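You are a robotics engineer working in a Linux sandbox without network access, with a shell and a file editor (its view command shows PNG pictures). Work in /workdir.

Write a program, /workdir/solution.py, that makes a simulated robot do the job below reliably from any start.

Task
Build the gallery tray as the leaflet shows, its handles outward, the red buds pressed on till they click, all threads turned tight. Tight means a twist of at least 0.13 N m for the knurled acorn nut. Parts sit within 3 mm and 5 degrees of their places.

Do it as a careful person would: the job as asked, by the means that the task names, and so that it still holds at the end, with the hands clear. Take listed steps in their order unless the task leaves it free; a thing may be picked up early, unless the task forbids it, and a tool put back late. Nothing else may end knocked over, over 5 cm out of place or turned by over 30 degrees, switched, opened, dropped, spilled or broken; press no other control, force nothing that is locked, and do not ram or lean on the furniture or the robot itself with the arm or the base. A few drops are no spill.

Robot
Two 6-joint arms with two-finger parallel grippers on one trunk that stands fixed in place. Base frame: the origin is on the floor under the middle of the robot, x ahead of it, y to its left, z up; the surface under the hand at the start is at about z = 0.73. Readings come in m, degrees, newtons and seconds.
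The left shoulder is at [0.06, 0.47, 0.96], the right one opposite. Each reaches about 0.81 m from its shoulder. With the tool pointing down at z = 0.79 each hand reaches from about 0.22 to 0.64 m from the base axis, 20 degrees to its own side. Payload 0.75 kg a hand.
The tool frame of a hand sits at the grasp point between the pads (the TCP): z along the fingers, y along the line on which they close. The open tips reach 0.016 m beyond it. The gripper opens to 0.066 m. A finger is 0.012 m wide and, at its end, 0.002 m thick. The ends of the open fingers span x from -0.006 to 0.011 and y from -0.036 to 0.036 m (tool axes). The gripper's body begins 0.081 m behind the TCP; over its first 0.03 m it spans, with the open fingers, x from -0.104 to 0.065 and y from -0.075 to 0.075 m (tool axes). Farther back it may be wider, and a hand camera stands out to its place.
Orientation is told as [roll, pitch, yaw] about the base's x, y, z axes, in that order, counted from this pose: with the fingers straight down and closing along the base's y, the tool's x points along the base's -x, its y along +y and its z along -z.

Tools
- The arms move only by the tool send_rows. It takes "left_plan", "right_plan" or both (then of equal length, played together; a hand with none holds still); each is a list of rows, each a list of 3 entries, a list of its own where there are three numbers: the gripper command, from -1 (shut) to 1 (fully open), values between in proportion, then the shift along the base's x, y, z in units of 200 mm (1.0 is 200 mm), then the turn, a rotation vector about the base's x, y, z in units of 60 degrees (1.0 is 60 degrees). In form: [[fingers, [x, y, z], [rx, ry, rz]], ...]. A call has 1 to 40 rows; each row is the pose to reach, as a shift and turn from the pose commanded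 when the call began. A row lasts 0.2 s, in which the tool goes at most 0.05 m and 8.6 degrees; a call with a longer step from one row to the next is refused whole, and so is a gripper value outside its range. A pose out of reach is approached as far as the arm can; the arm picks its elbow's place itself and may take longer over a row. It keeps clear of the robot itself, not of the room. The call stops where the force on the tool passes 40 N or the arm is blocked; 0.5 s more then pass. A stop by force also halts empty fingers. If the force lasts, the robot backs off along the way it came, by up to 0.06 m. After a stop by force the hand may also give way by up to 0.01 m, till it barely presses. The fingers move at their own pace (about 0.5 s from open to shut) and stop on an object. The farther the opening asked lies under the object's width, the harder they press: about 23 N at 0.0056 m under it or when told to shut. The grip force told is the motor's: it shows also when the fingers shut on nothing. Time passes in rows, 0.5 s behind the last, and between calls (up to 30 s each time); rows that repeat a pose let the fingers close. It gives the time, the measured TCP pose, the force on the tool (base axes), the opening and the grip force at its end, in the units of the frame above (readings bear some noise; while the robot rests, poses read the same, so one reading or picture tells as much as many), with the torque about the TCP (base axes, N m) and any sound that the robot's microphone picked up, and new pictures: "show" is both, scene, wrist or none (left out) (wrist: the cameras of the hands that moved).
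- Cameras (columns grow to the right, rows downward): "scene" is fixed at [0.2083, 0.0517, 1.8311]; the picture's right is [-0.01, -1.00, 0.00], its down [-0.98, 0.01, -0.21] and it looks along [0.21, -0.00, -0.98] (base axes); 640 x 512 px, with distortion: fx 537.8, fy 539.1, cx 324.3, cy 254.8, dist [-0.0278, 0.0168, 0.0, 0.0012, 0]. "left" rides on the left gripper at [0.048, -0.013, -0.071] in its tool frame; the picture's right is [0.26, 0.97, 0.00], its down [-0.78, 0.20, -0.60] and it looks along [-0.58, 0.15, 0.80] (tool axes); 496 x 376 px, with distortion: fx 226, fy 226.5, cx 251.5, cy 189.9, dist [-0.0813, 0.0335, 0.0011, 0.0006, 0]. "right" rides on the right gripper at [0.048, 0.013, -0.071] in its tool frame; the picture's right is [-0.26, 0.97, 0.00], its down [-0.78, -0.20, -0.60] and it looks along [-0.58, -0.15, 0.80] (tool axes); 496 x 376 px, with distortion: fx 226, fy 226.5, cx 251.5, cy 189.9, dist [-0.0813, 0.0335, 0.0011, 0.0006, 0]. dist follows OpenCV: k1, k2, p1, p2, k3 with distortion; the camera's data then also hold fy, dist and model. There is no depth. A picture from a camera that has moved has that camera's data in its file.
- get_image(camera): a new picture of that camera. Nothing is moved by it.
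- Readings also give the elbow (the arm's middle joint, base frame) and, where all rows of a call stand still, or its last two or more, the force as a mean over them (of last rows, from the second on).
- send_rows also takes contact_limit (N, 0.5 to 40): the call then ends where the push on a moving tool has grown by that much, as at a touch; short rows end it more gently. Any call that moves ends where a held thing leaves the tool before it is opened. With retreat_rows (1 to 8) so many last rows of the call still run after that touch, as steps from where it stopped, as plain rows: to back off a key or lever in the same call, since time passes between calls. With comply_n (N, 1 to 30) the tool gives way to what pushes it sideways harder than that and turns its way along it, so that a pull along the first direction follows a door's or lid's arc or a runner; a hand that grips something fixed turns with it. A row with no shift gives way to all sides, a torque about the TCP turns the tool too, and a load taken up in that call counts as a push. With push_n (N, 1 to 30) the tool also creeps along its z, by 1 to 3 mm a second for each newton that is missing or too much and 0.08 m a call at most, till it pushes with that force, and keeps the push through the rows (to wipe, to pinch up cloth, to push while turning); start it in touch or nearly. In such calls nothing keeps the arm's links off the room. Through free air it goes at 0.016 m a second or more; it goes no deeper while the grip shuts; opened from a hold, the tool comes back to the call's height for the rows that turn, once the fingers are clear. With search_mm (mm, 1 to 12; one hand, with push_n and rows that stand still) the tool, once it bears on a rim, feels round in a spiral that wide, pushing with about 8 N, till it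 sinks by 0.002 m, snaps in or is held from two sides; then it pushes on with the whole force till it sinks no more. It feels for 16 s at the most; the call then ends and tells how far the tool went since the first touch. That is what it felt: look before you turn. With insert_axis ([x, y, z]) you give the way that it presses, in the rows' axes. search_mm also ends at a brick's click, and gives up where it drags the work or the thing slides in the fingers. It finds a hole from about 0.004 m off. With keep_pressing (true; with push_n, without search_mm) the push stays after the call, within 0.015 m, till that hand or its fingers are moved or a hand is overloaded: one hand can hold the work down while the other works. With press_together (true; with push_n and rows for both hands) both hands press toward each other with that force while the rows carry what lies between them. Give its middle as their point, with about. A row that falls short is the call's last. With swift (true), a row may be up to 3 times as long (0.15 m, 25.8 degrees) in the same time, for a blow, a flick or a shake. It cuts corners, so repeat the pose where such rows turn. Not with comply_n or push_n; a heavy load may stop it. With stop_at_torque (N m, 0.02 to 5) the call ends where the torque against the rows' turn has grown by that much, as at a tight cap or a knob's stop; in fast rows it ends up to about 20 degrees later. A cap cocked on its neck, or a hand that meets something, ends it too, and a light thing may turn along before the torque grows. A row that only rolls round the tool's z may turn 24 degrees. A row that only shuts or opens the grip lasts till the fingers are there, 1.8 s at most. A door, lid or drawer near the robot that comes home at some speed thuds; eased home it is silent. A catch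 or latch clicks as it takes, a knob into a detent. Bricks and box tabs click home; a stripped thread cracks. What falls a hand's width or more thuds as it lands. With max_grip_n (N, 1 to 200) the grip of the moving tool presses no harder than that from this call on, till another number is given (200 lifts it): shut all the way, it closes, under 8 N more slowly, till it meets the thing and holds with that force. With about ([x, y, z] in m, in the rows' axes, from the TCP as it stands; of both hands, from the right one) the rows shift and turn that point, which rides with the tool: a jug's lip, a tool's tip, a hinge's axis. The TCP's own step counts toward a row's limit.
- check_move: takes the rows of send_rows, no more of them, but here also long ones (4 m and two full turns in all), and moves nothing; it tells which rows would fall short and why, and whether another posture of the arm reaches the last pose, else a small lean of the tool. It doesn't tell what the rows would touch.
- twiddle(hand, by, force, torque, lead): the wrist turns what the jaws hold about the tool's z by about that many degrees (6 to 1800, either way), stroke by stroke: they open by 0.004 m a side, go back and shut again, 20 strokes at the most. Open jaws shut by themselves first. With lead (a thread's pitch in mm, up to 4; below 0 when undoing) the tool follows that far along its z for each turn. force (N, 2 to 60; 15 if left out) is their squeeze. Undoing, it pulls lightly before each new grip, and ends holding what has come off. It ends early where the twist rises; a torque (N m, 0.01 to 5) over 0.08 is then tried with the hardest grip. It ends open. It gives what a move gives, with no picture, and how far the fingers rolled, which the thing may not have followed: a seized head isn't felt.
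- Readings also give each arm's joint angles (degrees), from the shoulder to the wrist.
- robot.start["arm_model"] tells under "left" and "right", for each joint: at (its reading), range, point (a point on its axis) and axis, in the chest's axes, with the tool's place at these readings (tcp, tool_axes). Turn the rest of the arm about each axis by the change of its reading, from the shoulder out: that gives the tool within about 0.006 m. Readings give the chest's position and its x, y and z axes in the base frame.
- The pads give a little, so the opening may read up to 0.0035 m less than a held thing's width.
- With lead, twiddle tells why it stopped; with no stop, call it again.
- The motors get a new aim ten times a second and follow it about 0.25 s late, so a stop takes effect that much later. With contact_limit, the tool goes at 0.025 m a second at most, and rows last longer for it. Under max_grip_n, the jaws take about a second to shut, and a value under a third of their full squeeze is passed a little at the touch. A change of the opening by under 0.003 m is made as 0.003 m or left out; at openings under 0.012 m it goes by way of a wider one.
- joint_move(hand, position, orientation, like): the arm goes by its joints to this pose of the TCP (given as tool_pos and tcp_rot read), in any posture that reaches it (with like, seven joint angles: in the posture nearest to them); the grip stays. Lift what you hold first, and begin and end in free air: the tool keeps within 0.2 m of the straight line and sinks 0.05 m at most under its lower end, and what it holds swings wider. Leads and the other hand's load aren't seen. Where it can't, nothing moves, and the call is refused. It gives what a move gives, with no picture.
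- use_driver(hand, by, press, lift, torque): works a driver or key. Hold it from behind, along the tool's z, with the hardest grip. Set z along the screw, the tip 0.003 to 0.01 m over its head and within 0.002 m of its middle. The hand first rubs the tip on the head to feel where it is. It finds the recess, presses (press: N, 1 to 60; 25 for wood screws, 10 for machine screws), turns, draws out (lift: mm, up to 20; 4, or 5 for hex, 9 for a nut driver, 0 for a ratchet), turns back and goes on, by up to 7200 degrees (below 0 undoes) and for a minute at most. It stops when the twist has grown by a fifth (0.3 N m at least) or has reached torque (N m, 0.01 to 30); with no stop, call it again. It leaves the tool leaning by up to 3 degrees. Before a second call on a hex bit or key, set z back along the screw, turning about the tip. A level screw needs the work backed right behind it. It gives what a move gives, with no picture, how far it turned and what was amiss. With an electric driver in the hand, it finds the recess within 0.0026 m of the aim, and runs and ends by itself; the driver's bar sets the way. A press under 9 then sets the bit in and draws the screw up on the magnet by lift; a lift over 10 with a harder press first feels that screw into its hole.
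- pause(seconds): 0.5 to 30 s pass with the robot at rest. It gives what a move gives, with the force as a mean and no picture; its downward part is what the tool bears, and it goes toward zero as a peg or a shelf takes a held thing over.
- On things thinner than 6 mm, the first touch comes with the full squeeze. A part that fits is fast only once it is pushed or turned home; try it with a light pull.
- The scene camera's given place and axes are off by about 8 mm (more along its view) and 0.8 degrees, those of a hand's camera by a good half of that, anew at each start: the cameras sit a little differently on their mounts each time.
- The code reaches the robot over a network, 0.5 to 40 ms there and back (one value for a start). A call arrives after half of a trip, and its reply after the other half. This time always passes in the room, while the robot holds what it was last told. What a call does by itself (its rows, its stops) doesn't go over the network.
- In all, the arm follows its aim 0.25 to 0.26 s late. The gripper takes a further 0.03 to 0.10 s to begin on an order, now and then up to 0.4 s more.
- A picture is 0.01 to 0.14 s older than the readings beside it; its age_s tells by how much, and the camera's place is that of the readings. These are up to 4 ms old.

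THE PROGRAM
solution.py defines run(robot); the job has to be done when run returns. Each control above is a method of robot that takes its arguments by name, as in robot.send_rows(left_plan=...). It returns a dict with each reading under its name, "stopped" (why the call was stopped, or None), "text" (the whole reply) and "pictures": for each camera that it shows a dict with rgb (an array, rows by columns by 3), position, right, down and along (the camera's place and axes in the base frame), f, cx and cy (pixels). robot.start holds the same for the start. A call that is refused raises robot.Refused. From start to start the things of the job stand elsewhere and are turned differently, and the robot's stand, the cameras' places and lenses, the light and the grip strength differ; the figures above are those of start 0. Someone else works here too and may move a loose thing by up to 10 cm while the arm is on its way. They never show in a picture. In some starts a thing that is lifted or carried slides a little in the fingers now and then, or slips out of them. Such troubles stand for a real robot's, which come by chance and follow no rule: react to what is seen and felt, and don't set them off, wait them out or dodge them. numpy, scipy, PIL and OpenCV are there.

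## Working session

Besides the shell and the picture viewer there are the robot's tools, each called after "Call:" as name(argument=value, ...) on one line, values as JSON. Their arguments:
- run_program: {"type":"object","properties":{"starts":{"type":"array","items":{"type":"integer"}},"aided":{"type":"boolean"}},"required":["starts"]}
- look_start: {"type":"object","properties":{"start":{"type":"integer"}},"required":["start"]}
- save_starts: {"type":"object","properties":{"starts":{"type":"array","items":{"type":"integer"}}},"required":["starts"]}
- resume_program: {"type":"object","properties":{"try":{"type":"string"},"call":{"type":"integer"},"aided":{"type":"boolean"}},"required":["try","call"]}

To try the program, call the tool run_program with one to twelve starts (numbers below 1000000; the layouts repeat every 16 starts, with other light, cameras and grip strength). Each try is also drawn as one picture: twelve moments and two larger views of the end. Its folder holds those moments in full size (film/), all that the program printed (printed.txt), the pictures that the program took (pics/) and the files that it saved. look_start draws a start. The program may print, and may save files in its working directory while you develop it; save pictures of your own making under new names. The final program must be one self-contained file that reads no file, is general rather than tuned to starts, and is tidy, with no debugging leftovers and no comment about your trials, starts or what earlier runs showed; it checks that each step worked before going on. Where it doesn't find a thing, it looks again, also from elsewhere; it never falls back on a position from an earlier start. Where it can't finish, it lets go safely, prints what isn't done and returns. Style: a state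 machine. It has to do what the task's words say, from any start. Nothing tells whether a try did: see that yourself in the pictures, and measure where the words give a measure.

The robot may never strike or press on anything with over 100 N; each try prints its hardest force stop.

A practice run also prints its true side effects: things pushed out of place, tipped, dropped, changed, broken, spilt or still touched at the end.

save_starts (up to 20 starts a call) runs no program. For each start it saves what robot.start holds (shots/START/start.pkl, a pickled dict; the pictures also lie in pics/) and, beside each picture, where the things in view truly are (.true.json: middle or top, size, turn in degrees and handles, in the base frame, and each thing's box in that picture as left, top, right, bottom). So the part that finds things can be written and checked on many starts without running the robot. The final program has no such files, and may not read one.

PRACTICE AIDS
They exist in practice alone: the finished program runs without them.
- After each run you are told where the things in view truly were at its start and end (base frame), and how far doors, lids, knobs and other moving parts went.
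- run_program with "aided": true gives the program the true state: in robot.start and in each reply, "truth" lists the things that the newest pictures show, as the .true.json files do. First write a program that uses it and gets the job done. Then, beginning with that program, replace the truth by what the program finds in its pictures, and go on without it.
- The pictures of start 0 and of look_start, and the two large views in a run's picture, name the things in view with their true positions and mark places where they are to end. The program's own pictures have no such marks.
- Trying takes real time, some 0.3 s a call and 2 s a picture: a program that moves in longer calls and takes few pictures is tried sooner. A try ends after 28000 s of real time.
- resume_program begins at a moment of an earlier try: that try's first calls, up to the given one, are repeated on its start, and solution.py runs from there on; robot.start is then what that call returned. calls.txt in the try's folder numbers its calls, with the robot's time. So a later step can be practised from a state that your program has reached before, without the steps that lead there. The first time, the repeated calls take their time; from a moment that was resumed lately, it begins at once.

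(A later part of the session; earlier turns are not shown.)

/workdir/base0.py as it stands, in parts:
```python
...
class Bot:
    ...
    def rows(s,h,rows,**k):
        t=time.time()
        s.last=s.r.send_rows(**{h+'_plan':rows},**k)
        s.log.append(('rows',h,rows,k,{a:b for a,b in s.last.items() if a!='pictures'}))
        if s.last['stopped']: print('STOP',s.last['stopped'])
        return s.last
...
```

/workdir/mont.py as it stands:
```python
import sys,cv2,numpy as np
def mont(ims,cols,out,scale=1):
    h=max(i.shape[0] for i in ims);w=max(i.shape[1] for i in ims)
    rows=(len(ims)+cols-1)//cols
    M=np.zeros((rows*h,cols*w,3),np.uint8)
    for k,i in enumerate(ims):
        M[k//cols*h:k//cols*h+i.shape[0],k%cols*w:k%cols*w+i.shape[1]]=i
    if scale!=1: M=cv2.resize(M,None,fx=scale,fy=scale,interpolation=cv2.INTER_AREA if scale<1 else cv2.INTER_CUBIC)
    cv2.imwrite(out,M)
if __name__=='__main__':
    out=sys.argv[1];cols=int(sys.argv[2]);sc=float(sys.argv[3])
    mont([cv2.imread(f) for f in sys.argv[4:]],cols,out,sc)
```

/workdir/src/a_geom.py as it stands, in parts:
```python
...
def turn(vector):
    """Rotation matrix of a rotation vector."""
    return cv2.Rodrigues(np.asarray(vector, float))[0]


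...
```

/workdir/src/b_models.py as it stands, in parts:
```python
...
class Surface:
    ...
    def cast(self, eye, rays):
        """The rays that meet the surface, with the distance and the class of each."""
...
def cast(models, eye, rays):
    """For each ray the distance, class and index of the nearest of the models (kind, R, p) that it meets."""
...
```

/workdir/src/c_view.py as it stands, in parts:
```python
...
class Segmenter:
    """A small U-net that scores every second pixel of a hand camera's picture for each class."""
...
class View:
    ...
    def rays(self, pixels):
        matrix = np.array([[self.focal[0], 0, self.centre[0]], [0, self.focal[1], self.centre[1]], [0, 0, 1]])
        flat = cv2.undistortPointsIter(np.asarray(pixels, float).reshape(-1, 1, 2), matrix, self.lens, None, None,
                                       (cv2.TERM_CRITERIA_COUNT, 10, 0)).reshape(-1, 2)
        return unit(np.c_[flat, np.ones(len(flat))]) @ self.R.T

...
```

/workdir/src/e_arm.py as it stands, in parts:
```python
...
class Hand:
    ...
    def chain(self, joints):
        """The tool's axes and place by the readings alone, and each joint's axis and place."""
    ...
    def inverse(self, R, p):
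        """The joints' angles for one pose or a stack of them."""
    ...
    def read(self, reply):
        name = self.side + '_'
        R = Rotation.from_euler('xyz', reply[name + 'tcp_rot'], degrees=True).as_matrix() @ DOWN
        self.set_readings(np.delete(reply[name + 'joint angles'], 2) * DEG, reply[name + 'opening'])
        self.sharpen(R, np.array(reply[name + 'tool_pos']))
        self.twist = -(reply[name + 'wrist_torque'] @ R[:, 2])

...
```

```bash
cd /workdir; ./trc runs/024_start32 26 106 200
```

```text
  26   40.8   add plate@[545 342 740] t0
  26   40.8   add rail@[ 542 -249  740] t0
  26   40.8   add frame@[542  48 740] t0
  26   40.8   add handle@[ 371 -288  740] t0
  26   40.8   add handle@[374 384 740] t0
  26   40.8   look r 3 plat:0.96/91 rail:0.91/449 fram:0.92/539 | frame[-0.8  1.8  0.1]t0/0
  26   40.8   add baluster@[269 181 739] t88
  26   40.8   add baluster@[335  83 739] t0
  26   40.8   add baluster@[349 188 740] t2
  26   40.8   add nut@[291  -7 738] t90
  26   40.8   add nut@[ 379 -239  749] t87
  26   40.8   add rosette@[329 138 739] t3
  26   40.8   add rosette@[391 -93 740] t3
  26   40.8   add bud@[334  13 748] t89
  26   40.8   add bud@[372  -9 748] t87
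  26   40.8   look r 5 plat:0.87/22 rail:0.95/185 fram:0.90/498 | frame[-0.7  1.9  0. ]t0/0
  26   40.8   add nut@[ 335 -364  748] t97
  26   40.8   look r 7 rail:0.99/432 fram:0.87/223 | frame[-0.7  1.8 -0. ]t0/0
  26   40.8   add nut@[ 296 -128  740] t104
  26   40.8   look r 9 fing*:0.33/51X rail:1.00/440 fram:0.77/461 | frame[-0.7  1.8 -0.1]t0/0
  26   40.8   look r 11 rail:0.97/282 fram:0.90/26 | frame[-1.1  1.8 -0.1]t0/0
  26   40.8   look r 13 rail:1.00/323 | 
  26   40.8   look l 16 plat:1.00/203 rail:0.95/123 fram:0.91/581 | frame[-1.1  1.8 -0.1]t0/0
  26   40.8   add baluster@[427 285 740] t3
  26   40.8   add baluster@[403 178 740] t2
  26   40.8   look l 18 plat:0.86/111 rail:0.81/51 fram:0.91/501 bud:0.44/28X | frame[-1.1  1.7 -0.1]t0/0
  26   40.8   add baluster@[349 460 739] t2
  26   40.8   look l 20 plat:0.96/347 fram:0.93/221 | frame[-1.   1.9 -0.1]t0/0
  26   40.8   look l 22 fing*:0.42/53X plat:0.92/320 fram:0.72/483 | frame[-1.   1.9 -0.1]t0/0
  26   40.8   look l 24 plat:0.67/222 | 
  26   40.8   look l 26 fing*:0.49/53X plat:0.89/241 | 
  26   40.8 search [[473.4  47.6 739.9]]
  26   40.8 search -> True
  26   40.8 ===== make_room
  26   40.8 transfer [[handle@[372 384 740]]]
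  26   40.8   pick [handle@[372 384 740],[left,right],False]
  26   40.8     grasp [handle@[372 384 740],[left,right]]
  27   52.2       go l 2 [376.2 383.3 802.2] miss [-1.  -2.8  5.2] [-1.4 -0.3  0. ]  op25.9 Fz2 q [ 15  15 124   1  43  21]
  28   52.2       look l 28 plat:0.86/152 | 
  29   53.5       go l 1 [376.  383.3 802.1] miss [-0.5  1.  -0.9] [0.1 0.1 0.2]  op25.9 Fz1 q [ 15  16 124   0  43  23]
  30   55.3       go l 1 [376.  383.3 761.7] miss [0.2 1.3 0.2] [ 0.2 -0.1 -0. ]  op25.9 Fz2 q [ 15  23 124  -2  36  24]
  31   56.2       go l 1 [376.  383.3 761.7] miss [-0.6 -0.9 -1.1] [-0.3  0.3  0.3]  op25.9 Fz1 q [ 15  23 124   0  36  23]
  32   57.2       go l 1 [376.  383.3 761.7] miss [-0.4  0.4 -0.9] [-0.   0.3  0.1]  op25.9 Fz-3 q [ 15  23 124  -1  36  23]
  33   58.1       go l 1 [376.  383.3 757.7] miss [0.6 0.4 1.5] [-0.2 -0.3  0.1] T op25.9 Fz2 q [ 15  23 124  -1  35  23]
  34   59.1       fingers [] -> 18.2
  34   59.1   put_down [left]
  35   64.5     go l 3 [366.  303.6 781. ] miss [0.8 0.4 0.6] [ 1.6 -0.5 -0.1]  op18.2 Fz2 q [ 27  22 120   2  40 108]
  36   64.5     look l 36 plat:0.85/72 balu:0.32/45X hand*:0.35/230X | handle[0.5 1.3 1.4]t1/3
  37   66.2     go l 1 [365.9 303.6 763. ] miss [-0.6 -1.7 -0.3] [ 0.1 -0.2  0.1]  op18.2 Fz0 q [ 27  24 120   4  36 106]
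  38   67.5     go l 1 [365.9 303.6 757. ] miss [-1.  -0.9  2.9] [0.1 0.  0.1] T op18.2 Fz10 q [ 27  25 120   4  36 106]
  38   67.5     let_go [left,0.006,0.035]
  39   68.8       fingers [0.0242] -> 24.2
  40   70.4       go l 1 [365.1 303.2 791.7] miss [-0.1  0.6 -2.5] [0.2 0.1 0.3]  op24.2 Fz-3 q [ 27  20 120   4  41 106]
  41   70.4     look l 41 plat:0.92/70 balu:0.35/53X | 
  41   70.4 ===== make_room
  41   70.4 transfer [[baluster@[427 284 740]]]
  41   70.4   pick [baluster@[427 284 740],[left,right],False]
  41   70.4     grasp [baluster@[427 284 740],[left,right]]
  42   75.6       go l 3 [428.5 284.4 798.8] miss [0.4 1.5 1.6] [-0.9  0.2 -0.5]  op30.2 Fz3 q [ 29  23 113 -12  35  60]
  43   75.6       look l 43 plat:0.75/303 fram:0.71/75 hand:0.46/135X | frame[-1.1  1.9 -0.1]t0/0
  44   77.4       go l 1 [431.2 285.2 798.3] miss [-2.2  0.9 -2.5] [0.  0.3 0.5]  op30.2 Fz1 q [ 25  28 104   5  50  43]
  45   79.0       go l 1 [431.2 285.2 770. ] miss [-0.4  0.1  0.4] [ 0.   0.1 -0.1]  op30.2 Fz2 q [ 25  31 104   5  46  43]
  46   80.3       go l 1 [431.2 285.2 766. ] miss [ 0.3 -0.9  0.2] [-0.3 -0.   0.1] T op30.2 Fz3 q [ 25  32 104   5  45  43]
  47   81.3       fingers [] -> 14.6
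  47   81.3   put_down [left]
  48   85.2     go l 3 [376.  405.9 788.1] miss [ 2.6 -2.1  3.8] [-0.6 -0.3  0. ]  op14.4 Fz2 q [  9  17 125   6  40  27]
  49   85.2     look l 49 plat:0.86/182 hand:0.45/122X/s15 balu*:0.61/54 | baluster[-0.6  2.7 -0. ]t2/1
  50   87.0     go l 1 [377.1 406.4 770.9] miss [-0.4  1.  -1.2] [0.2 0.2 0.1]  op14.4 Fz-0 q [  8  22 124   8  39  25]
  51   88.3     go l 1 [377.1 406.4 764.9] miss [0.4 0.7 2.8] [ 0.1 -0.   0.1] T op14.4 Fz11 q [  8  22 124   8  38  24]
  51   88.3     let_go [left,0.01,0.035]
  52   89.1       fingers [0.0244] -> 24.5
  53   90.7       go l 1 [377.3 406.5 800.9] miss [-1.1  0.9 -1.5] [ 0.2  0.2 -0.1]  op24.5 Fz-4 q [  8  17 124   7  44  25]
  53   90.7 ===== make_room
  53   90.7 ===== plate
  53   90.7 find [plate]
  53   90.7 find [plate]
  53   90.7 pick [plate@[540 340 740],[left],True]
  53   90.7   grasp [plate@[540 340 740],[left]]
  54   95.8     go l 3 [448.1 344.2 784.2] miss [ 2.   0.1 -0.9] [ 1.6  0.  -0.1]  op14.4 Fz2 q [ 17  30 104   3  48 111]
  55   95.8     look l 55 plat:0.84/166 | 
  56   97.0     go l 1 [448.  344.2 784.3] miss [-2.  -3.  -1.9] [ 0.3 -0.1 -0. ]  op14.4 Fz-2 q [ 17  29 105   4  47 110]
  57   98.3     go l 1 [448.  344.2 763.3] miss [-0.1  0.6  1.4] [-0.1 -0.   0.2]  op14.4 Fz3 q [ 16  32 105   5  44 109]
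  58   99.3     go l 1 [448.  344.2 763.3] miss [ 0.2  1.6 -0.4] [ 0.2 -0.2 -0.3]  op14.4 Fz2 q [ 16  32 105   5  44 109]
  59  100.2     go l 1 [448.  344.2 763.3] miss [ 0.1 -1.3  0.6] [-0.3  0.   0.2]  op14.4 Fz0 q [ 16  32 105   5  44 109]
  60  101.6     go l 1 [448.  344.2 757.8] miss [ 0.5 -0.3  3.2] [ 0.1 -0.1 -0.2] T op14.2 Fz9 q [ 16  32 105   5  44 109]
  61  102.3     fingers [] -> 2.6
  62  104.7   !! stopped in row 7 (left hand): the held thing left the tool; the commanded pose is now the measured one []
  62  104.7   SETBACK stopped in row 7 (left hand): the held thing left the tool; the commanded pose is now the measured one
  62  104.7 free_hands []
  62  104.7   lower [left]
  62  104.7     forget [plate@[542 341 781]]
  62  104.7   let_go [left,0.007,0.07]
  63  105.6     fingers [0.007] -> 6.0
  64  107.5     go l 1 [445.3 345.5 873.9] miss [ 2.6 -1.  -4.4] [-0.8  0.8 -0.2]  op6.0 Fz-4 q [ 18  13 113  -2  44 116]
  64  107.5 ===== plate
  64  107.5 find [plate]
  64  107.5   search [[542.2 341.3 780.7],[   -0.    -0. -1000.]]
  65  109.7     go l 1 [526.3 356.4 891.1] miss [ 1.1  0.4 -1.2] [ 0.3 -0.1  0.2]  op66.0 Fz0 q [  8  26  88  15  61 127]
  66  109.7     look l 66 fram:0.90/20/s20 | frame[-1.1  1.8 -0.1]t0/0
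  66  109.7   search -> True
  66  109.7 find [plate]
  66  109.7 pick [plate@[536 343 741],[left],True]
  66  109.7   grasp [plate@[536 343 741],[left]]
  67  113.4     go l 2 [443.8 346.3 783.5] miss [ 1.3 -1.3  3.4] [-0.2 -0.2 -0.4]  op14.4 Fz2 q [ 16  27 107   4  45 110]
  68  113.4     look l 68 plat:0.85/169 | 
  69  114.5     go l 1 [443.9 346.2 783.9] miss [-1.9  0.1 -0.3] [-0.4 -0.1 -0.3]  op14.4 Fz1 q [ 16  28 107   5  46 109]
  70  115.9     go l 1 [443.9 346.2 762.9] miss [-1.2  1.7  0.8] [0.2 0.2 0.2]  op14.4 Fz1 q [ 16  31 107   5  43 110]
  71  116.8     go l 1 [443.9 346.2 762.9] miss [ 0.1 -1.  -0.3] [-0.2 -0.2  0.3]  op14.4 Fz2 q [ 16  31 107   5  43 110]
  72  117.8     go l 1 [443.9 346.2 762.9] miss [ 0.6 -0.7  0.7] [ 0.2 -0.  -0.7]  op14.4 Fz-0 q [ 16  31 107   4  43 110]
  73  119.1     go l 1 [443.9 346.2 757.4] miss [ 1.1 -1.4  2.7] [-0.2 -0.2  0.2] T op14.2 Fz10 q [ 16  32 107   5  43 110]
  74  120.0     fingers [] -> 2.6
  75  122.2   go l 1 [440.6 344.8 809.4] miss [-3.   1.7 -7.1] [ 0.3  1.  -0. ]  op2.6 Fz-7 q [ 19  20 120  -8  28 123]
  76  122.2   look l 76 fing*:0.43/50X plat*:0.09/87X | plate[  4.4   0.1 -22. ]t0/14
  76  122.2 post_watcher [[538.9  46.8 799.9]]
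  77  126.4   go r 1 [ 533.3 -145.1  990.1] miss [ -2.6   3.  -16.1] [-1.5  2.9  0.3]  op66.0 Fz-2 q [ 24  36  61  35  73 -73]
  77  126.4 mount [[seat-plate[0 0]],[right]]
  77  126.4   engage []
  78  132.2     go l 3 [442.5  50.  865.5] miss [ 0.2  0.2 -4.8] [0.6 0.4 0.3]  op2.6 Fz-4 q [ 50  43  63  -9  66 148]
  79  132.2     look l 79 bud:0.35/46X plat*:0.32/90X/s35 | plate[  3.4   1.7 -22.4]t1/13
  80  132.2     look r 80 fing*:0.14/53X plat:0.79/370 fram:0.71/271 | plate[-1.   2.9  0.1]t13/13 frame[-1.   1.8 -0.1]t0/0
  81  134.7     go l 1 [447.5  48.2 857.5] miss [ 1.  -0.8 -1. ] [-0.  -0.3  0. ]  op2.6 Fz-2 q [ 46  53  44   3  83 140]
  82  134.7     look l 82 hand:0.33/18X nut:0.26/44X plat*:0.48/124X | plate[-1.4  2.7 -0.5]t0/1
  83  134.7     look r 83 fing*:0.28/53X plat:0.80/376 fram:0.64/202 | plate[-1.3  2.6 -0.2]t0/1 frame[-1.1  1.9 -0.1]t0/0
  84  136.4     go l 1 [447.6  48.6 849.1] miss [ 0.   0.1 -1. ] [ 0.  0. -0.]  op2.6 Fz-4 q [ 46  53  46   3  81 140]
  85  136.4     look l 85 hand:0.39/20X nut:0.19/35X plat*:0.55/122 | plate[-1.2  1.5  1.1]t1/0
  86  136.4     look r 86 fing*:0.20/53X plat:0.80/374 fram:0.58/180 | plate[-1.4  2.   0.7]t0/0 frame[-1.1  1.8 -0.1]t0/0
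  87  137.9     go l 1 [447.4  49.6 843.1] miss [-0.4 -1.  -0. ] [-0.1  0.2 -0. ]  op2.6 Fz-5 q [ 46  53  47   3  80 140]
  88  137.9     look l 88 hand:0.34/23X plat*:0.53/121 | plate[-0.9  2.8  0.4]t0/1
  89  137.9     look r 89 fing*:0.17/53X plat:0.85/366 fram:0.53/158 | plate[-1.9  2.1  0.3]t0/1 frame[-1.1  1.8 -0.1]t0/0
  89  137.9     slip_on [0]
  90  139.5       go l 1 [447.3  49.8 839.4] miss [ 1.1  1.8 -1.5] [ 0.1 -0.3  0. ]  op2.6 Fz-4 q [ 46  52  49   2  78 140]
  91  140.4       go l 1 [447.3  49.8 839.4] miss [-0.3 -0.6  1.3] [ 0.  -0.1 -0.1]  op2.6 Fz-2 q [ 46  52  48   3  78 140]
  92  141.4       go l 1 [447.3  49.8 839.4] miss [-0.7 -0.6  1.1] [-0.  0. -0.]  op2.6 Fz-2 q [ 46  52  48   3  79 140]
  93  142.3       go l 1 [447.3  49.8 839.4] miss [-0.2  1.  -0.2] [0.1 0.2 0.1]  op2.6 Fz-1 q [ 46  53  48   3  79 140]
  94  144.3       go l 1 [447.3  49.8 826.9] miss [1.1 0.6 2.6] [ 0.1 -0.1  0.1] T op2.6 Fz-0 q [ 46  53  49   3  77 140]
  95  144.3       look l 95 fram:0.00/14X hand:0.45/27X plat*:0.57/118 | frame[-1.1  1.8 -0.1]t0/0 plate[-1.6  2.8  0.1]t0/1
  96  144.3       look r 96 fing*:0.08/53X plat:0.88/344 fram:0.26/129X | plate[-1.5  2.5  0.6]t0/1 frame[-1.1  1.8 -0.1]t0/0
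  96  144.3     slip_on -> True
  96  144.3   engage -> True
  96  144.3 push_home []
  97  147.7   go l 2 [447.6  49.6 778.1] miss [0.5 0.9 3. ] [-0.1 -0.2  0. ] T op2.6 Fz3 q [ 46  57  51   3  71 140]
  97  147.7 let_go [left,0.006,0.06]
  98  149.0   fingers [0.0086] -> 9.4
  99  150.7   go l 1 [448.4  50.  841. ] miss [  0.5   1.1 -11. ] [ 1.   0.3 -0. ]  op9.4 Fz-3 q [ 46  54  48   2  79 140]
 100  150.7 forget [frame@[539  47 740]]
 100  150.7 look l 100 plat:0.72/171 fram:0.00/78X | frame[-1.1  1.9 -0.1]t0/0
 101  150.7 look r 101 fing*:0.18/53X plat:0.81/324/s18 | 
 101  150.7 free_hands []
 101  150.7   let_go [left,0.007,0.06978]
 102  151.9     fingers [0.0164] -> 16.3
 103  153.8     go l 1 [448.7  50.6 901.5] miss [ 1.6 -1.2 -0.9] [-0.  -0.2  0.1]  op16.3 Fz-3 q [ 46  52  37   2  90 139]
 103  153.8   let_go [right,0.007,0.005]
 104  154.6     fingers [0.066] -> 66.0
 105  155.5     go r 1 [ 531.  -140.3  978.3] miss [ 1.6 -0.3  2.8] [-0.2 -0.5  0.2]  op66.0 Fz-2 q [ 24  36  59  35  74 -73]
```

```bash
cd /workdir && cat > j1.py <<'E'
from dev import *
import types
def joints(run,side='left'):
    """per call: n, path of commanded joints, measured joints after, reply"""
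    R=pickle.load(open(f'runs/{run}/rows.pkl','rb'));h=object.__new__(Hand);h.side,h.sign=side,-1 if side=='left' else 1;h.shoulder=np.array([.06,-h.sign*.47,.96]);h.fingers=[]
    job=pickle.load(open(sorted(glob.glob(f'runs/{run}/ck/*.pkl'))[0],'rb'))[0];aim=getattr(job.worker,side).aim;q=getattr(job.worker,side).joints;out=[]
    for n,k,r in R:
        if side+'_plan' not in k: continue
        P=[(turn(np.array(x[2])*60*DEG)@aim[0],aim[1]+np.array(x[1])*.2) for x in k[side+'_plan']];Q=np.array([h.inverse(*p) for p in [aim]+P]);h.read(r)
        out.append((n,Q,q,h.joints.copy(),r,k));q=h.joints.copy();aim=h.chain(h.joints)[:2] if r['stopped'] else P[-1]
    return out
import glob
if __name__=='__main__':
    np.set_printoptions(precision=2,formatter={'float':lambda x:'%6.2f'%x})
    for n,Q,q0,q1,r,k in joints(sys.argv[1]):
        if int(sys.argv[2])<=n<=int(sys.argv[3]): print(n,'%2d'%(len(Q)-1),'dcmd',(Q[-1]-Q[0])/DEG,'dq',(q1-q0)/DEG,'c-q',(Q[-1]-q1)/DEG)
E
python j1.py 024_start32 27 94
```

```text
27 16 dcmd [  1.59   2.99  28.37   9.87 -27.38 -60.51] dq [  1.05   2.00  28.05  11.71 -27.28 -62.09] c-q [  0.22   1.77  -0.80  -1.15  -0.02   1.39]
29  2 dcmd [  0.19   1.01  -1.17  -1.69   0.49   1.23] dq [  0.02   1.08  -0.31  -1.81   0.27   1.43] c-q [  0.39   1.70  -1.66  -1.02   0.20   1.19]
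30  6 dcmd [ -0.22   6.47   1.27  -0.76  -7.14   0.93] dq [ -0.02   6.35   0.61  -1.09  -7.11   1.04] c-q [  0.19   1.82  -1.00  -0.69   0.16   1.08]
31  2 dcmd [  0.27   0.09  -0.84   0.88   0.21  -0.89] dq [  0.03   0.32  -0.23   1.14   0.18  -0.64] c-q [  0.43   1.58  -1.61  -0.95   0.20   0.83]
32  2 dcmd [  0.05  -0.82   0.79  -0.95  -0.14   0.97] dq [ -0.03  -0.01  -0.02  -0.54   0.15   0.20] c-q [  0.51   0.77  -0.79  -1.36  -0.09   1.60]
33  2 dcmd [  0.07   1.23   0.08  -0.23  -0.80   0.27] dq [ -0.03   0.14   0.27  -0.19  -1.01   0.26] c-q [  0.62   1.86  -0.98  -1.40   0.12   1.61]
34  1 dcmd [  0.00   0.00   0.00   0.00   0.00   0.00] dq [  0.10   0.02   0.02  -0.47  -0.03   0.56] c-q [  0.52   1.84  -1.00  -0.93   0.15   1.05]
35 24 dcmd [ 10.80  -1.84  -4.01   5.90   4.67  81.12] dq [ 11.93  -1.46  -4.56   3.46   5.45  83.69] c-q [ -0.61   1.45  -0.46   1.52  -0.63  -1.52]
37  4 dcmd [ -0.48   2.79   0.62   2.05  -4.08  -2.04] dq [ -0.15   2.82   0.67   1.74  -4.28  -1.34] c-q [ -0.95   1.42  -0.50   1.83  -0.42  -2.23]
38  4 dcmd [ -0.40   0.94  -0.38   0.34  -0.77  -0.76] dq [ -0.15   0.42   0.04   0.26  -0.30  -0.39] c-q [ -1.19   1.94  -0.92   1.91  -0.89  -2.60]
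39  1 dcmd [  0.00   0.00   0.00   0.00   0.00   0.00] dq [ -0.07   0.56  -0.07  -0.10  -0.37   0.00] c-q [ -1.12   1.38  -0.85   2.02  -0.52  -2.60]
40  5 dcmd [  0.48  -6.22  -0.71  -0.34   6.04   0.60] dq [ -0.04  -5.06  -0.38  -0.05   5.66   0.21] c-q [ -0.61   0.22  -1.18   1.72  -0.14  -2.21]
42 21 dcmd [  2.34   4.08  -6.22 -17.24  -5.35 -43.61] dq [  1.98   2.71  -6.56 -15.22  -5.82 -46.58] c-q [ -0.26   1.60  -0.83  -0.30   0.33   0.76]
44  5 dcmd [ -4.44   4.90 -10.79  16.58  14.83 -17.36] dq [ -4.45   5.00  -9.64  16.19  14.47 -16.24] c-q [ -0.24   1.49  -1.98   0.09   0.69  -0.36]
45  5 dcmd [  0.32   3.52   0.40  -0.35  -3.91  -0.42] dq [ -0.01   3.47   0.01  -0.02  -3.63  -0.60] c-q [  0.08   1.54  -1.58  -0.24   0.41  -0.17]
46  4 dcmd [  0.01   0.58   0.00  -0.01  -0.74   0.88] dq [  0.01   0.58  -0.02   0.24  -0.83   0.00] c-q [  0.09   1.54  -1.56  -0.48   0.50   0.70]
47  1 dcmd [  0.00   0.00   0.00   0.00   0.00   0.00] dq [ -0.01   0.00  -0.01  -0.02   0.03   0.31] c-q [  0.09   1.53  -1.56  -0.46   0.47   0.40]
48 17 dcmd [-15.10 -14.63  21.67   0.99  -6.02 -16.01] dq [-15.10 -14.88  20.94   1.24  -5.50 -16.08] c-q [  0.10   1.78  -0.82  -0.71  -0.04   0.47]
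50  5 dcmd [ -1.37   4.14  -1.57   2.01  -1.15  -2.67] dq [ -1.10   4.36  -0.88   1.78  -1.13  -2.43] c-q [ -0.17   1.57  -1.51  -0.48  -0.06   0.23]
51  4 dcmd [  0.69   0.78   0.47   0.32  -1.05  -0.35] dq [  0.01   0.33   0.01   0.08  -0.57  -0.09] c-q [  0.52   2.02  -1.05  -0.24  -0.54  -0.03]
52  1 dcmd [  0.00   0.00   0.00   0.00   0.00   0.00] dq [  0.09   0.28   0.08   0.08  -0.43  -0.00] c-q [  0.43   1.74  -1.13  -0.32  -0.11  -0.03]
53  5 dcmd [ -0.28  -6.48  -0.94  -1.10   6.33   1.52] dq [ -0.03  -5.46  -0.43  -0.67   6.11   0.61] c-q [  0.18   0.71  -1.63  -0.74   0.12   0.88]
54 22 dcmd [  7.69  13.01 -17.55  -2.25   3.45  83.72] dq [  8.34  12.79 -19.21  -4.54   4.40  85.98] c-q [ -0.47   0.93   0.02   1.55  -0.83  -1.38]
56  2 dcmd [ -0.63  -1.26   0.78   2.02  -0.89  -1.81] dq [ -0.05  -0.14   1.06   1.57  -1.29  -0.90] c-q [ -1.06  -0.18  -0.25   2.00  -0.43  -2.28]
57  4 dcmd [ -0.65   3.68  -0.83   0.52  -2.58  -1.00] dq [ -0.75   2.45   0.00   0.60  -2.51  -0.96] c-q [ -0.96   1.05  -1.08   1.91  -0.50  -2.33]
58  2 dcmd [  0.72   0.24  -0.11  -0.59  -0.07   0.22] dq [  0.02   0.22   0.04  -0.50  -0.30  -0.11] c-q [ -0.26   1.07  -1.24   1.83  -0.27  -2.00]
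59  2 dcmd [  0.05  -0.36  -0.09   0.75   0.24   0.08] dq [  0.09  -0.01  -0.25   0.88   0.31  -0.07] c-q [ -0.30   0.73  -1.08   1.70  -0.34  -1.85]
60  4 dcmd [ -0.30   1.13   0.77  -0.77  -0.91   0.04] dq [  0.06   0.39   0.03  -0.63  -0.46   0.14] c-q [ -0.65   1.47  -0.34   1.56  -0.79  -1.94]
61  1 dcmd [  0.00   0.00   0.00   0.00   0.00   0.00] dq [  0.04  -0.04   0.04  -0.21  -0.24   0.16] c-q [ -0.69   1.51  -0.38   1.77  -0.55  -2.10]
62  8 dcmd [  3.32 -14.58  13.39 -12.44 -14.63  13.39] dq [  2.75 -11.27  11.41 -11.45 -12.48  12.36] c-q [ -0.12  -1.80   1.60   0.78  -2.70  -1.07]
63  1 dcmd [  0.00   0.00   0.00   0.00   0.00   0.00] dq [  0.03  -0.05  -0.03  -0.06   0.42   0.02] c-q [ -0.03   0.05   0.03   0.06  -0.42  -0.02]
64  7 dcmd [ -0.89  -8.90  -4.38   4.72  12.08  -5.87] dq [ -0.57  -7.86  -3.96   4.66  11.91  -5.41] c-q [ -0.35  -0.99  -0.39   0.11  -0.25  -0.48]
65  8 dcmd [-10.23  13.39 -24.58  17.66  17.28  11.22] dq [-10.17  12.50 -24.72  17.31  17.10  10.88] c-q [ -0.40  -0.09  -0.24   0.45  -0.06  -0.14]
67 12 dcmd [  8.44   1.90  20.40 -11.08 -16.19 -16.78] dq [  8.18   1.69  19.42 -10.65 -15.74 -16.87] c-q [ -0.14   0.11   0.73   0.03  -0.52  -0.06]
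69  2 dcmd [ -0.56   0.94  -1.34   0.79   1.27  -1.08] dq [ -0.39   0.64   0.03   0.82   0.62  -1.00] c-q [ -0.31   0.40  -0.64  -0.00   0.13  -0.13]
70  4 dcmd [  0.67   3.04  -0.22  -0.77  -2.80   1.10] dq [ -0.03   2.93  -0.25  -0.61  -2.26   0.88] c-q [  0.40   0.52  -0.61  -0.16  -0.40   0.09]
71  2 dcmd [  0.12   0.23  -0.23   0.66  -0.22  -0.90] dq [  0.17   0.24  -0.15   0.43  -0.53  -0.08] c-q [  0.35   0.51  -0.70   0.07  -0.09  -0.73]
72  2 dcmd [ -0.65  -0.37  -0.05  -0.66   0.29  -0.07] dq [  0.10   0.01  -0.32  -0.52   0.59  -0.49] c-q [ -0.40   0.13  -0.43  -0.07  -0.38  -0.31]
73  4 dcmd [ -0.09   1.14   0.86   0.65  -1.03   0.92] dq [ -0.09   0.47   0.06   0.51  -0.81   0.39] c-q [ -0.40   0.80   0.37   0.07  -0.61   0.22]
74  1 dcmd [  0.00   0.00   0.00   0.00   0.00   0.00] dq [ -0.03   0.01  -0.01  -0.01  -0.10   0.19] c-q [ -0.37   0.79   0.38   0.09  -0.51   0.03]
75  8 dcmd [  3.71 -14.31  13.00 -13.05 -14.42  13.94] dq [  2.92 -12.15  13.30 -12.52 -14.56  13.36] c-q [  0.42  -1.37   0.09  -0.45  -0.37   0.61]
78 26 dcmd [ 30.76  24.20 -57.07  -1.24  37.42  24.39] dq [ 30.79  23.83 -57.13  -1.35  38.09  24.64] c-q [  0.39  -1.00   0.15  -0.34  -1.04   0.35]
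81  6 dcmd [ -4.37   9.30 -18.39  12.10  16.77  -9.01] dq [ -3.70   9.54 -18.68  11.41  16.52  -8.19] c-q [ -0.28  -1.24   0.44   0.35  -0.79  -0.47]
84  3 dcmd [ -0.00  -1.74   2.46  -0.14  -1.64   0.32] dq [ -0.01  -0.08   1.81   0.06  -1.63   0.01] c-q [ -0.27  -2.90   1.10   0.15  -0.80  -0.15]
87  2 dcmd [ -0.12  -0.27   1.48   0.46  -1.70  -0.50] dq [ -0.09  -0.05   0.99   0.48  -1.36  -0.22] c-q [ -0.30  -3.12   1.59   0.13  -1.15  -0.43]
90  2 dcmd [ -0.00  -0.13   0.98  -0.70  -1.07  -0.10] dq [ -0.11  -0.41   1.82  -0.59  -1.75  -0.07] c-q [ -0.19  -2.84   0.74   0.02  -0.46  -0.46]
91  2 dcmd [  0.68   1.71  -1.12   0.68   0.44   0.26] dq [  0.19   0.12  -0.77   0.21   0.68  -0.02] c-q [  0.30  -1.25   0.40   0.50  -0.71  -0.18]
92  2 dcmd [ -0.68   0.04   0.79   0.06  -0.17   0.07] dq [ -0.01   0.01   0.01   0.14   0.05   0.04] c-q [ -0.37  -1.22   1.18   0.42  -0.94  -0.15]
93  2 dcmd [ -0.05   0.03   0.06  -0.22  -0.10   0.01] dq [ -0.14   0.02   0.22  -0.00  -0.04  -0.03] c-q [ -0.28  -1.20   1.03   0.21  -1.00  -0.11]
94  7 dcmd [  0.34   0.79   0.88  -0.07  -1.80   0.07] dq [ -0.04   0.74   0.45  -0.14  -1.39   0.06] c-q [  0.10  -1.15   1.46   0.27  -1.41  -0.11]
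```

```bash
cd /workdir && cat > sv.py <<'E'
"""sv.py run n... : snapshots with the believed outlines, and the CNN's labels"""
from dev import *
import mont,glob,types
PAL=np.array([[0,0,0],[60,60,60],[0,90,0],[255,220,150],[160,120,60],[255,0,255],[120,40,40],[255,140,0],[255,255,0],[150,150,0],[180,220,255],[70,100,160],[0,200,200],[0,0,255],[255,255,255],[255,170,200],[150,70,120],[0,255,0],[0,140,90],[200,255,120],[255,0,0],[130,0,60],[90,0,160]],'u1')
_r={}
def load(f):
    d=pickle.load(open(f,'rb'));v=object.__new__(View);v.focal,v.centre,v.lens,v.size=d['focal'],d['centre'],d['lens'],np.array([496,376]);v.R=np.eye(3);k=tuple(v.focal)
    if k not in _r:
        if len(_r)>4: _r.clear()
        y,x=np.mgrid[:376,:496];_r[k]=v.rays(np.c_[x.ravel(),y.ravel()])
    v.all=_r[k];v.R,v.eye=d['R'],d['eye'];v.rgb=cv2.imread(f[:-3]+'png')[...,::-1].copy();v.d=d;v.T=[(t['kind'],t['R'],t['p']) for t in d['things']];return v
def edges(rgb,L,s=1):
    im=cv2.resize(rgb,None,fx=s,fy=s,interpolation=cv2.INTER_CUBIC);L=cv2.resize(L,None,fx=s,fy=s,interpolation=0);e=np.zeros(L.shape,bool);e[1:]|=L[1:]!=L[:-1];e[:,1:]|=L[:,1:]!=L[:,:-1]
    im[e]=(im[e]*.4+np.array([0,255,255])*.6).astype('u1');return im
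if __name__=='__main__':
    run=sys.argv[1];mode=os.environ.get('M','oc');ims=[];seg=Segmenter();z=int(os.environ.get('Z',1))
    for n in sys.argv[2:]:
        r,n=n.split(':') if ':' in n else (run,n)
        v=load(f'runs/{r}/snap/{int(n):04d}.pkl');L=cast(v.T,v.eye,v.all@v.R.T)[1].reshape(376,496).astype('u1')
        for m in mode:
            im=edges(v.rgb,L,z) if m=='o' else cv2.resize(v.rgb,None,fx=z,fy=z,interpolation=cv2.INTER_CUBIC) if m=='r' else PAL[cv2.resize(seg(v.rgb),None,fx=2*z,fy=2*z).argmax(2)]
            if 'C' in os.environ: a,b,c,d=[int(x)*z for x in os.environ['C'].split(',')];im=im[b:d,a:c]
            im=im[...,::-1].copy();cv2.putText(im,n,(3,14),0,.5,(255,255,255));ims.append(im)
    mont.mont(ims,int(os.environ.get('W',4 if len(mode)==2 else 3)),'v/m.png')
E
python sv.py 024_start32 36 49 76 88 89 100
```

```text
(no output)
```

```bash
cd /workdir && ls && wc src/*.py *.py
```

```text
__pycache__
arm.py
base0.py
build.py
cfg.json
core.py
d1.py
dev.py
ds
efit.py
fing0.py
g0.py
j1.py
kin.py
l1.py
l2.py
l3.py
l4.py
lab.py
lay.py
mall.sh
mdl.py
mk
mklay.py
mock.py
mont.py
o1.py
o2.py
pics
plan.py
runs
shots
shp.py
solution.py
src
start0
stub.py
sv.py
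t1.py
t10.py
t11.py
t12.py
t2.py
t3.py
t4.py
t5.py
t6.py
t7.py
t8.py
t9.py
train.py
trc
v
xp.py
    67    179   1488 src/a_geom.py
   159   1220   9019 src/b_models.py
   201   1429  11215 src/c_view.py
   393   2467  20312 src/d_world.py
   247   1632  12668 src/e_arm.py
   427   3266  23816 src/f_plan.py
   421   2363  21035 src/g_work.py
   260   1127  11204 src/h_job.py
    92    268   5497 arm.py
    34     99   1737 base0.py
    10     48    712 build.py
  4765  16289 418403 core.py
    13     43    833 d1.py
   100    401   6974 dev.py
    95    217   5356 efit.py
    30     67   2289 fing0.py
    31     69   1590 g0.py
    16     64   1117 j1.py
    25     73   1191 kin.py
   102    340   6631 l1.py
    31    131   2131 l2.py
    14     52   1028 l3.py
    59    175   4047 l4.py
    50    129   3224 lab.py
    27     99   1465 lay.py
   170    393  11702 mdl.py
    10     42    579 mklay.py
   137    524  10216 mock.py
    12     38    594 mont.py
    11     34    943 o1.py
    46    177   2740 o2.py
    19     62   1117 plan.py
   130    739   8449 shp.py
     2      7     62 solution.py
     2      7     62 stub.py
    24     87   1967 sv.py
    23     72   1026 t1.py
    16     64    913 t10.py
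     8     35    712 t11.py
    15     64   1079 t12.py
    56    189   3128 t2.py
    34    136   2639 t3.py
    25     90   1215 t4.py
    35     93   2427 t5.py
    15     35    598 t6.py
    17     58   1075 t7.py
    33     94   2083 t8.py
    15     40   1255 t9.py
   117    354   8110 train.py
    41    129   3001 xp.py
  8682  35810 642674 total
```

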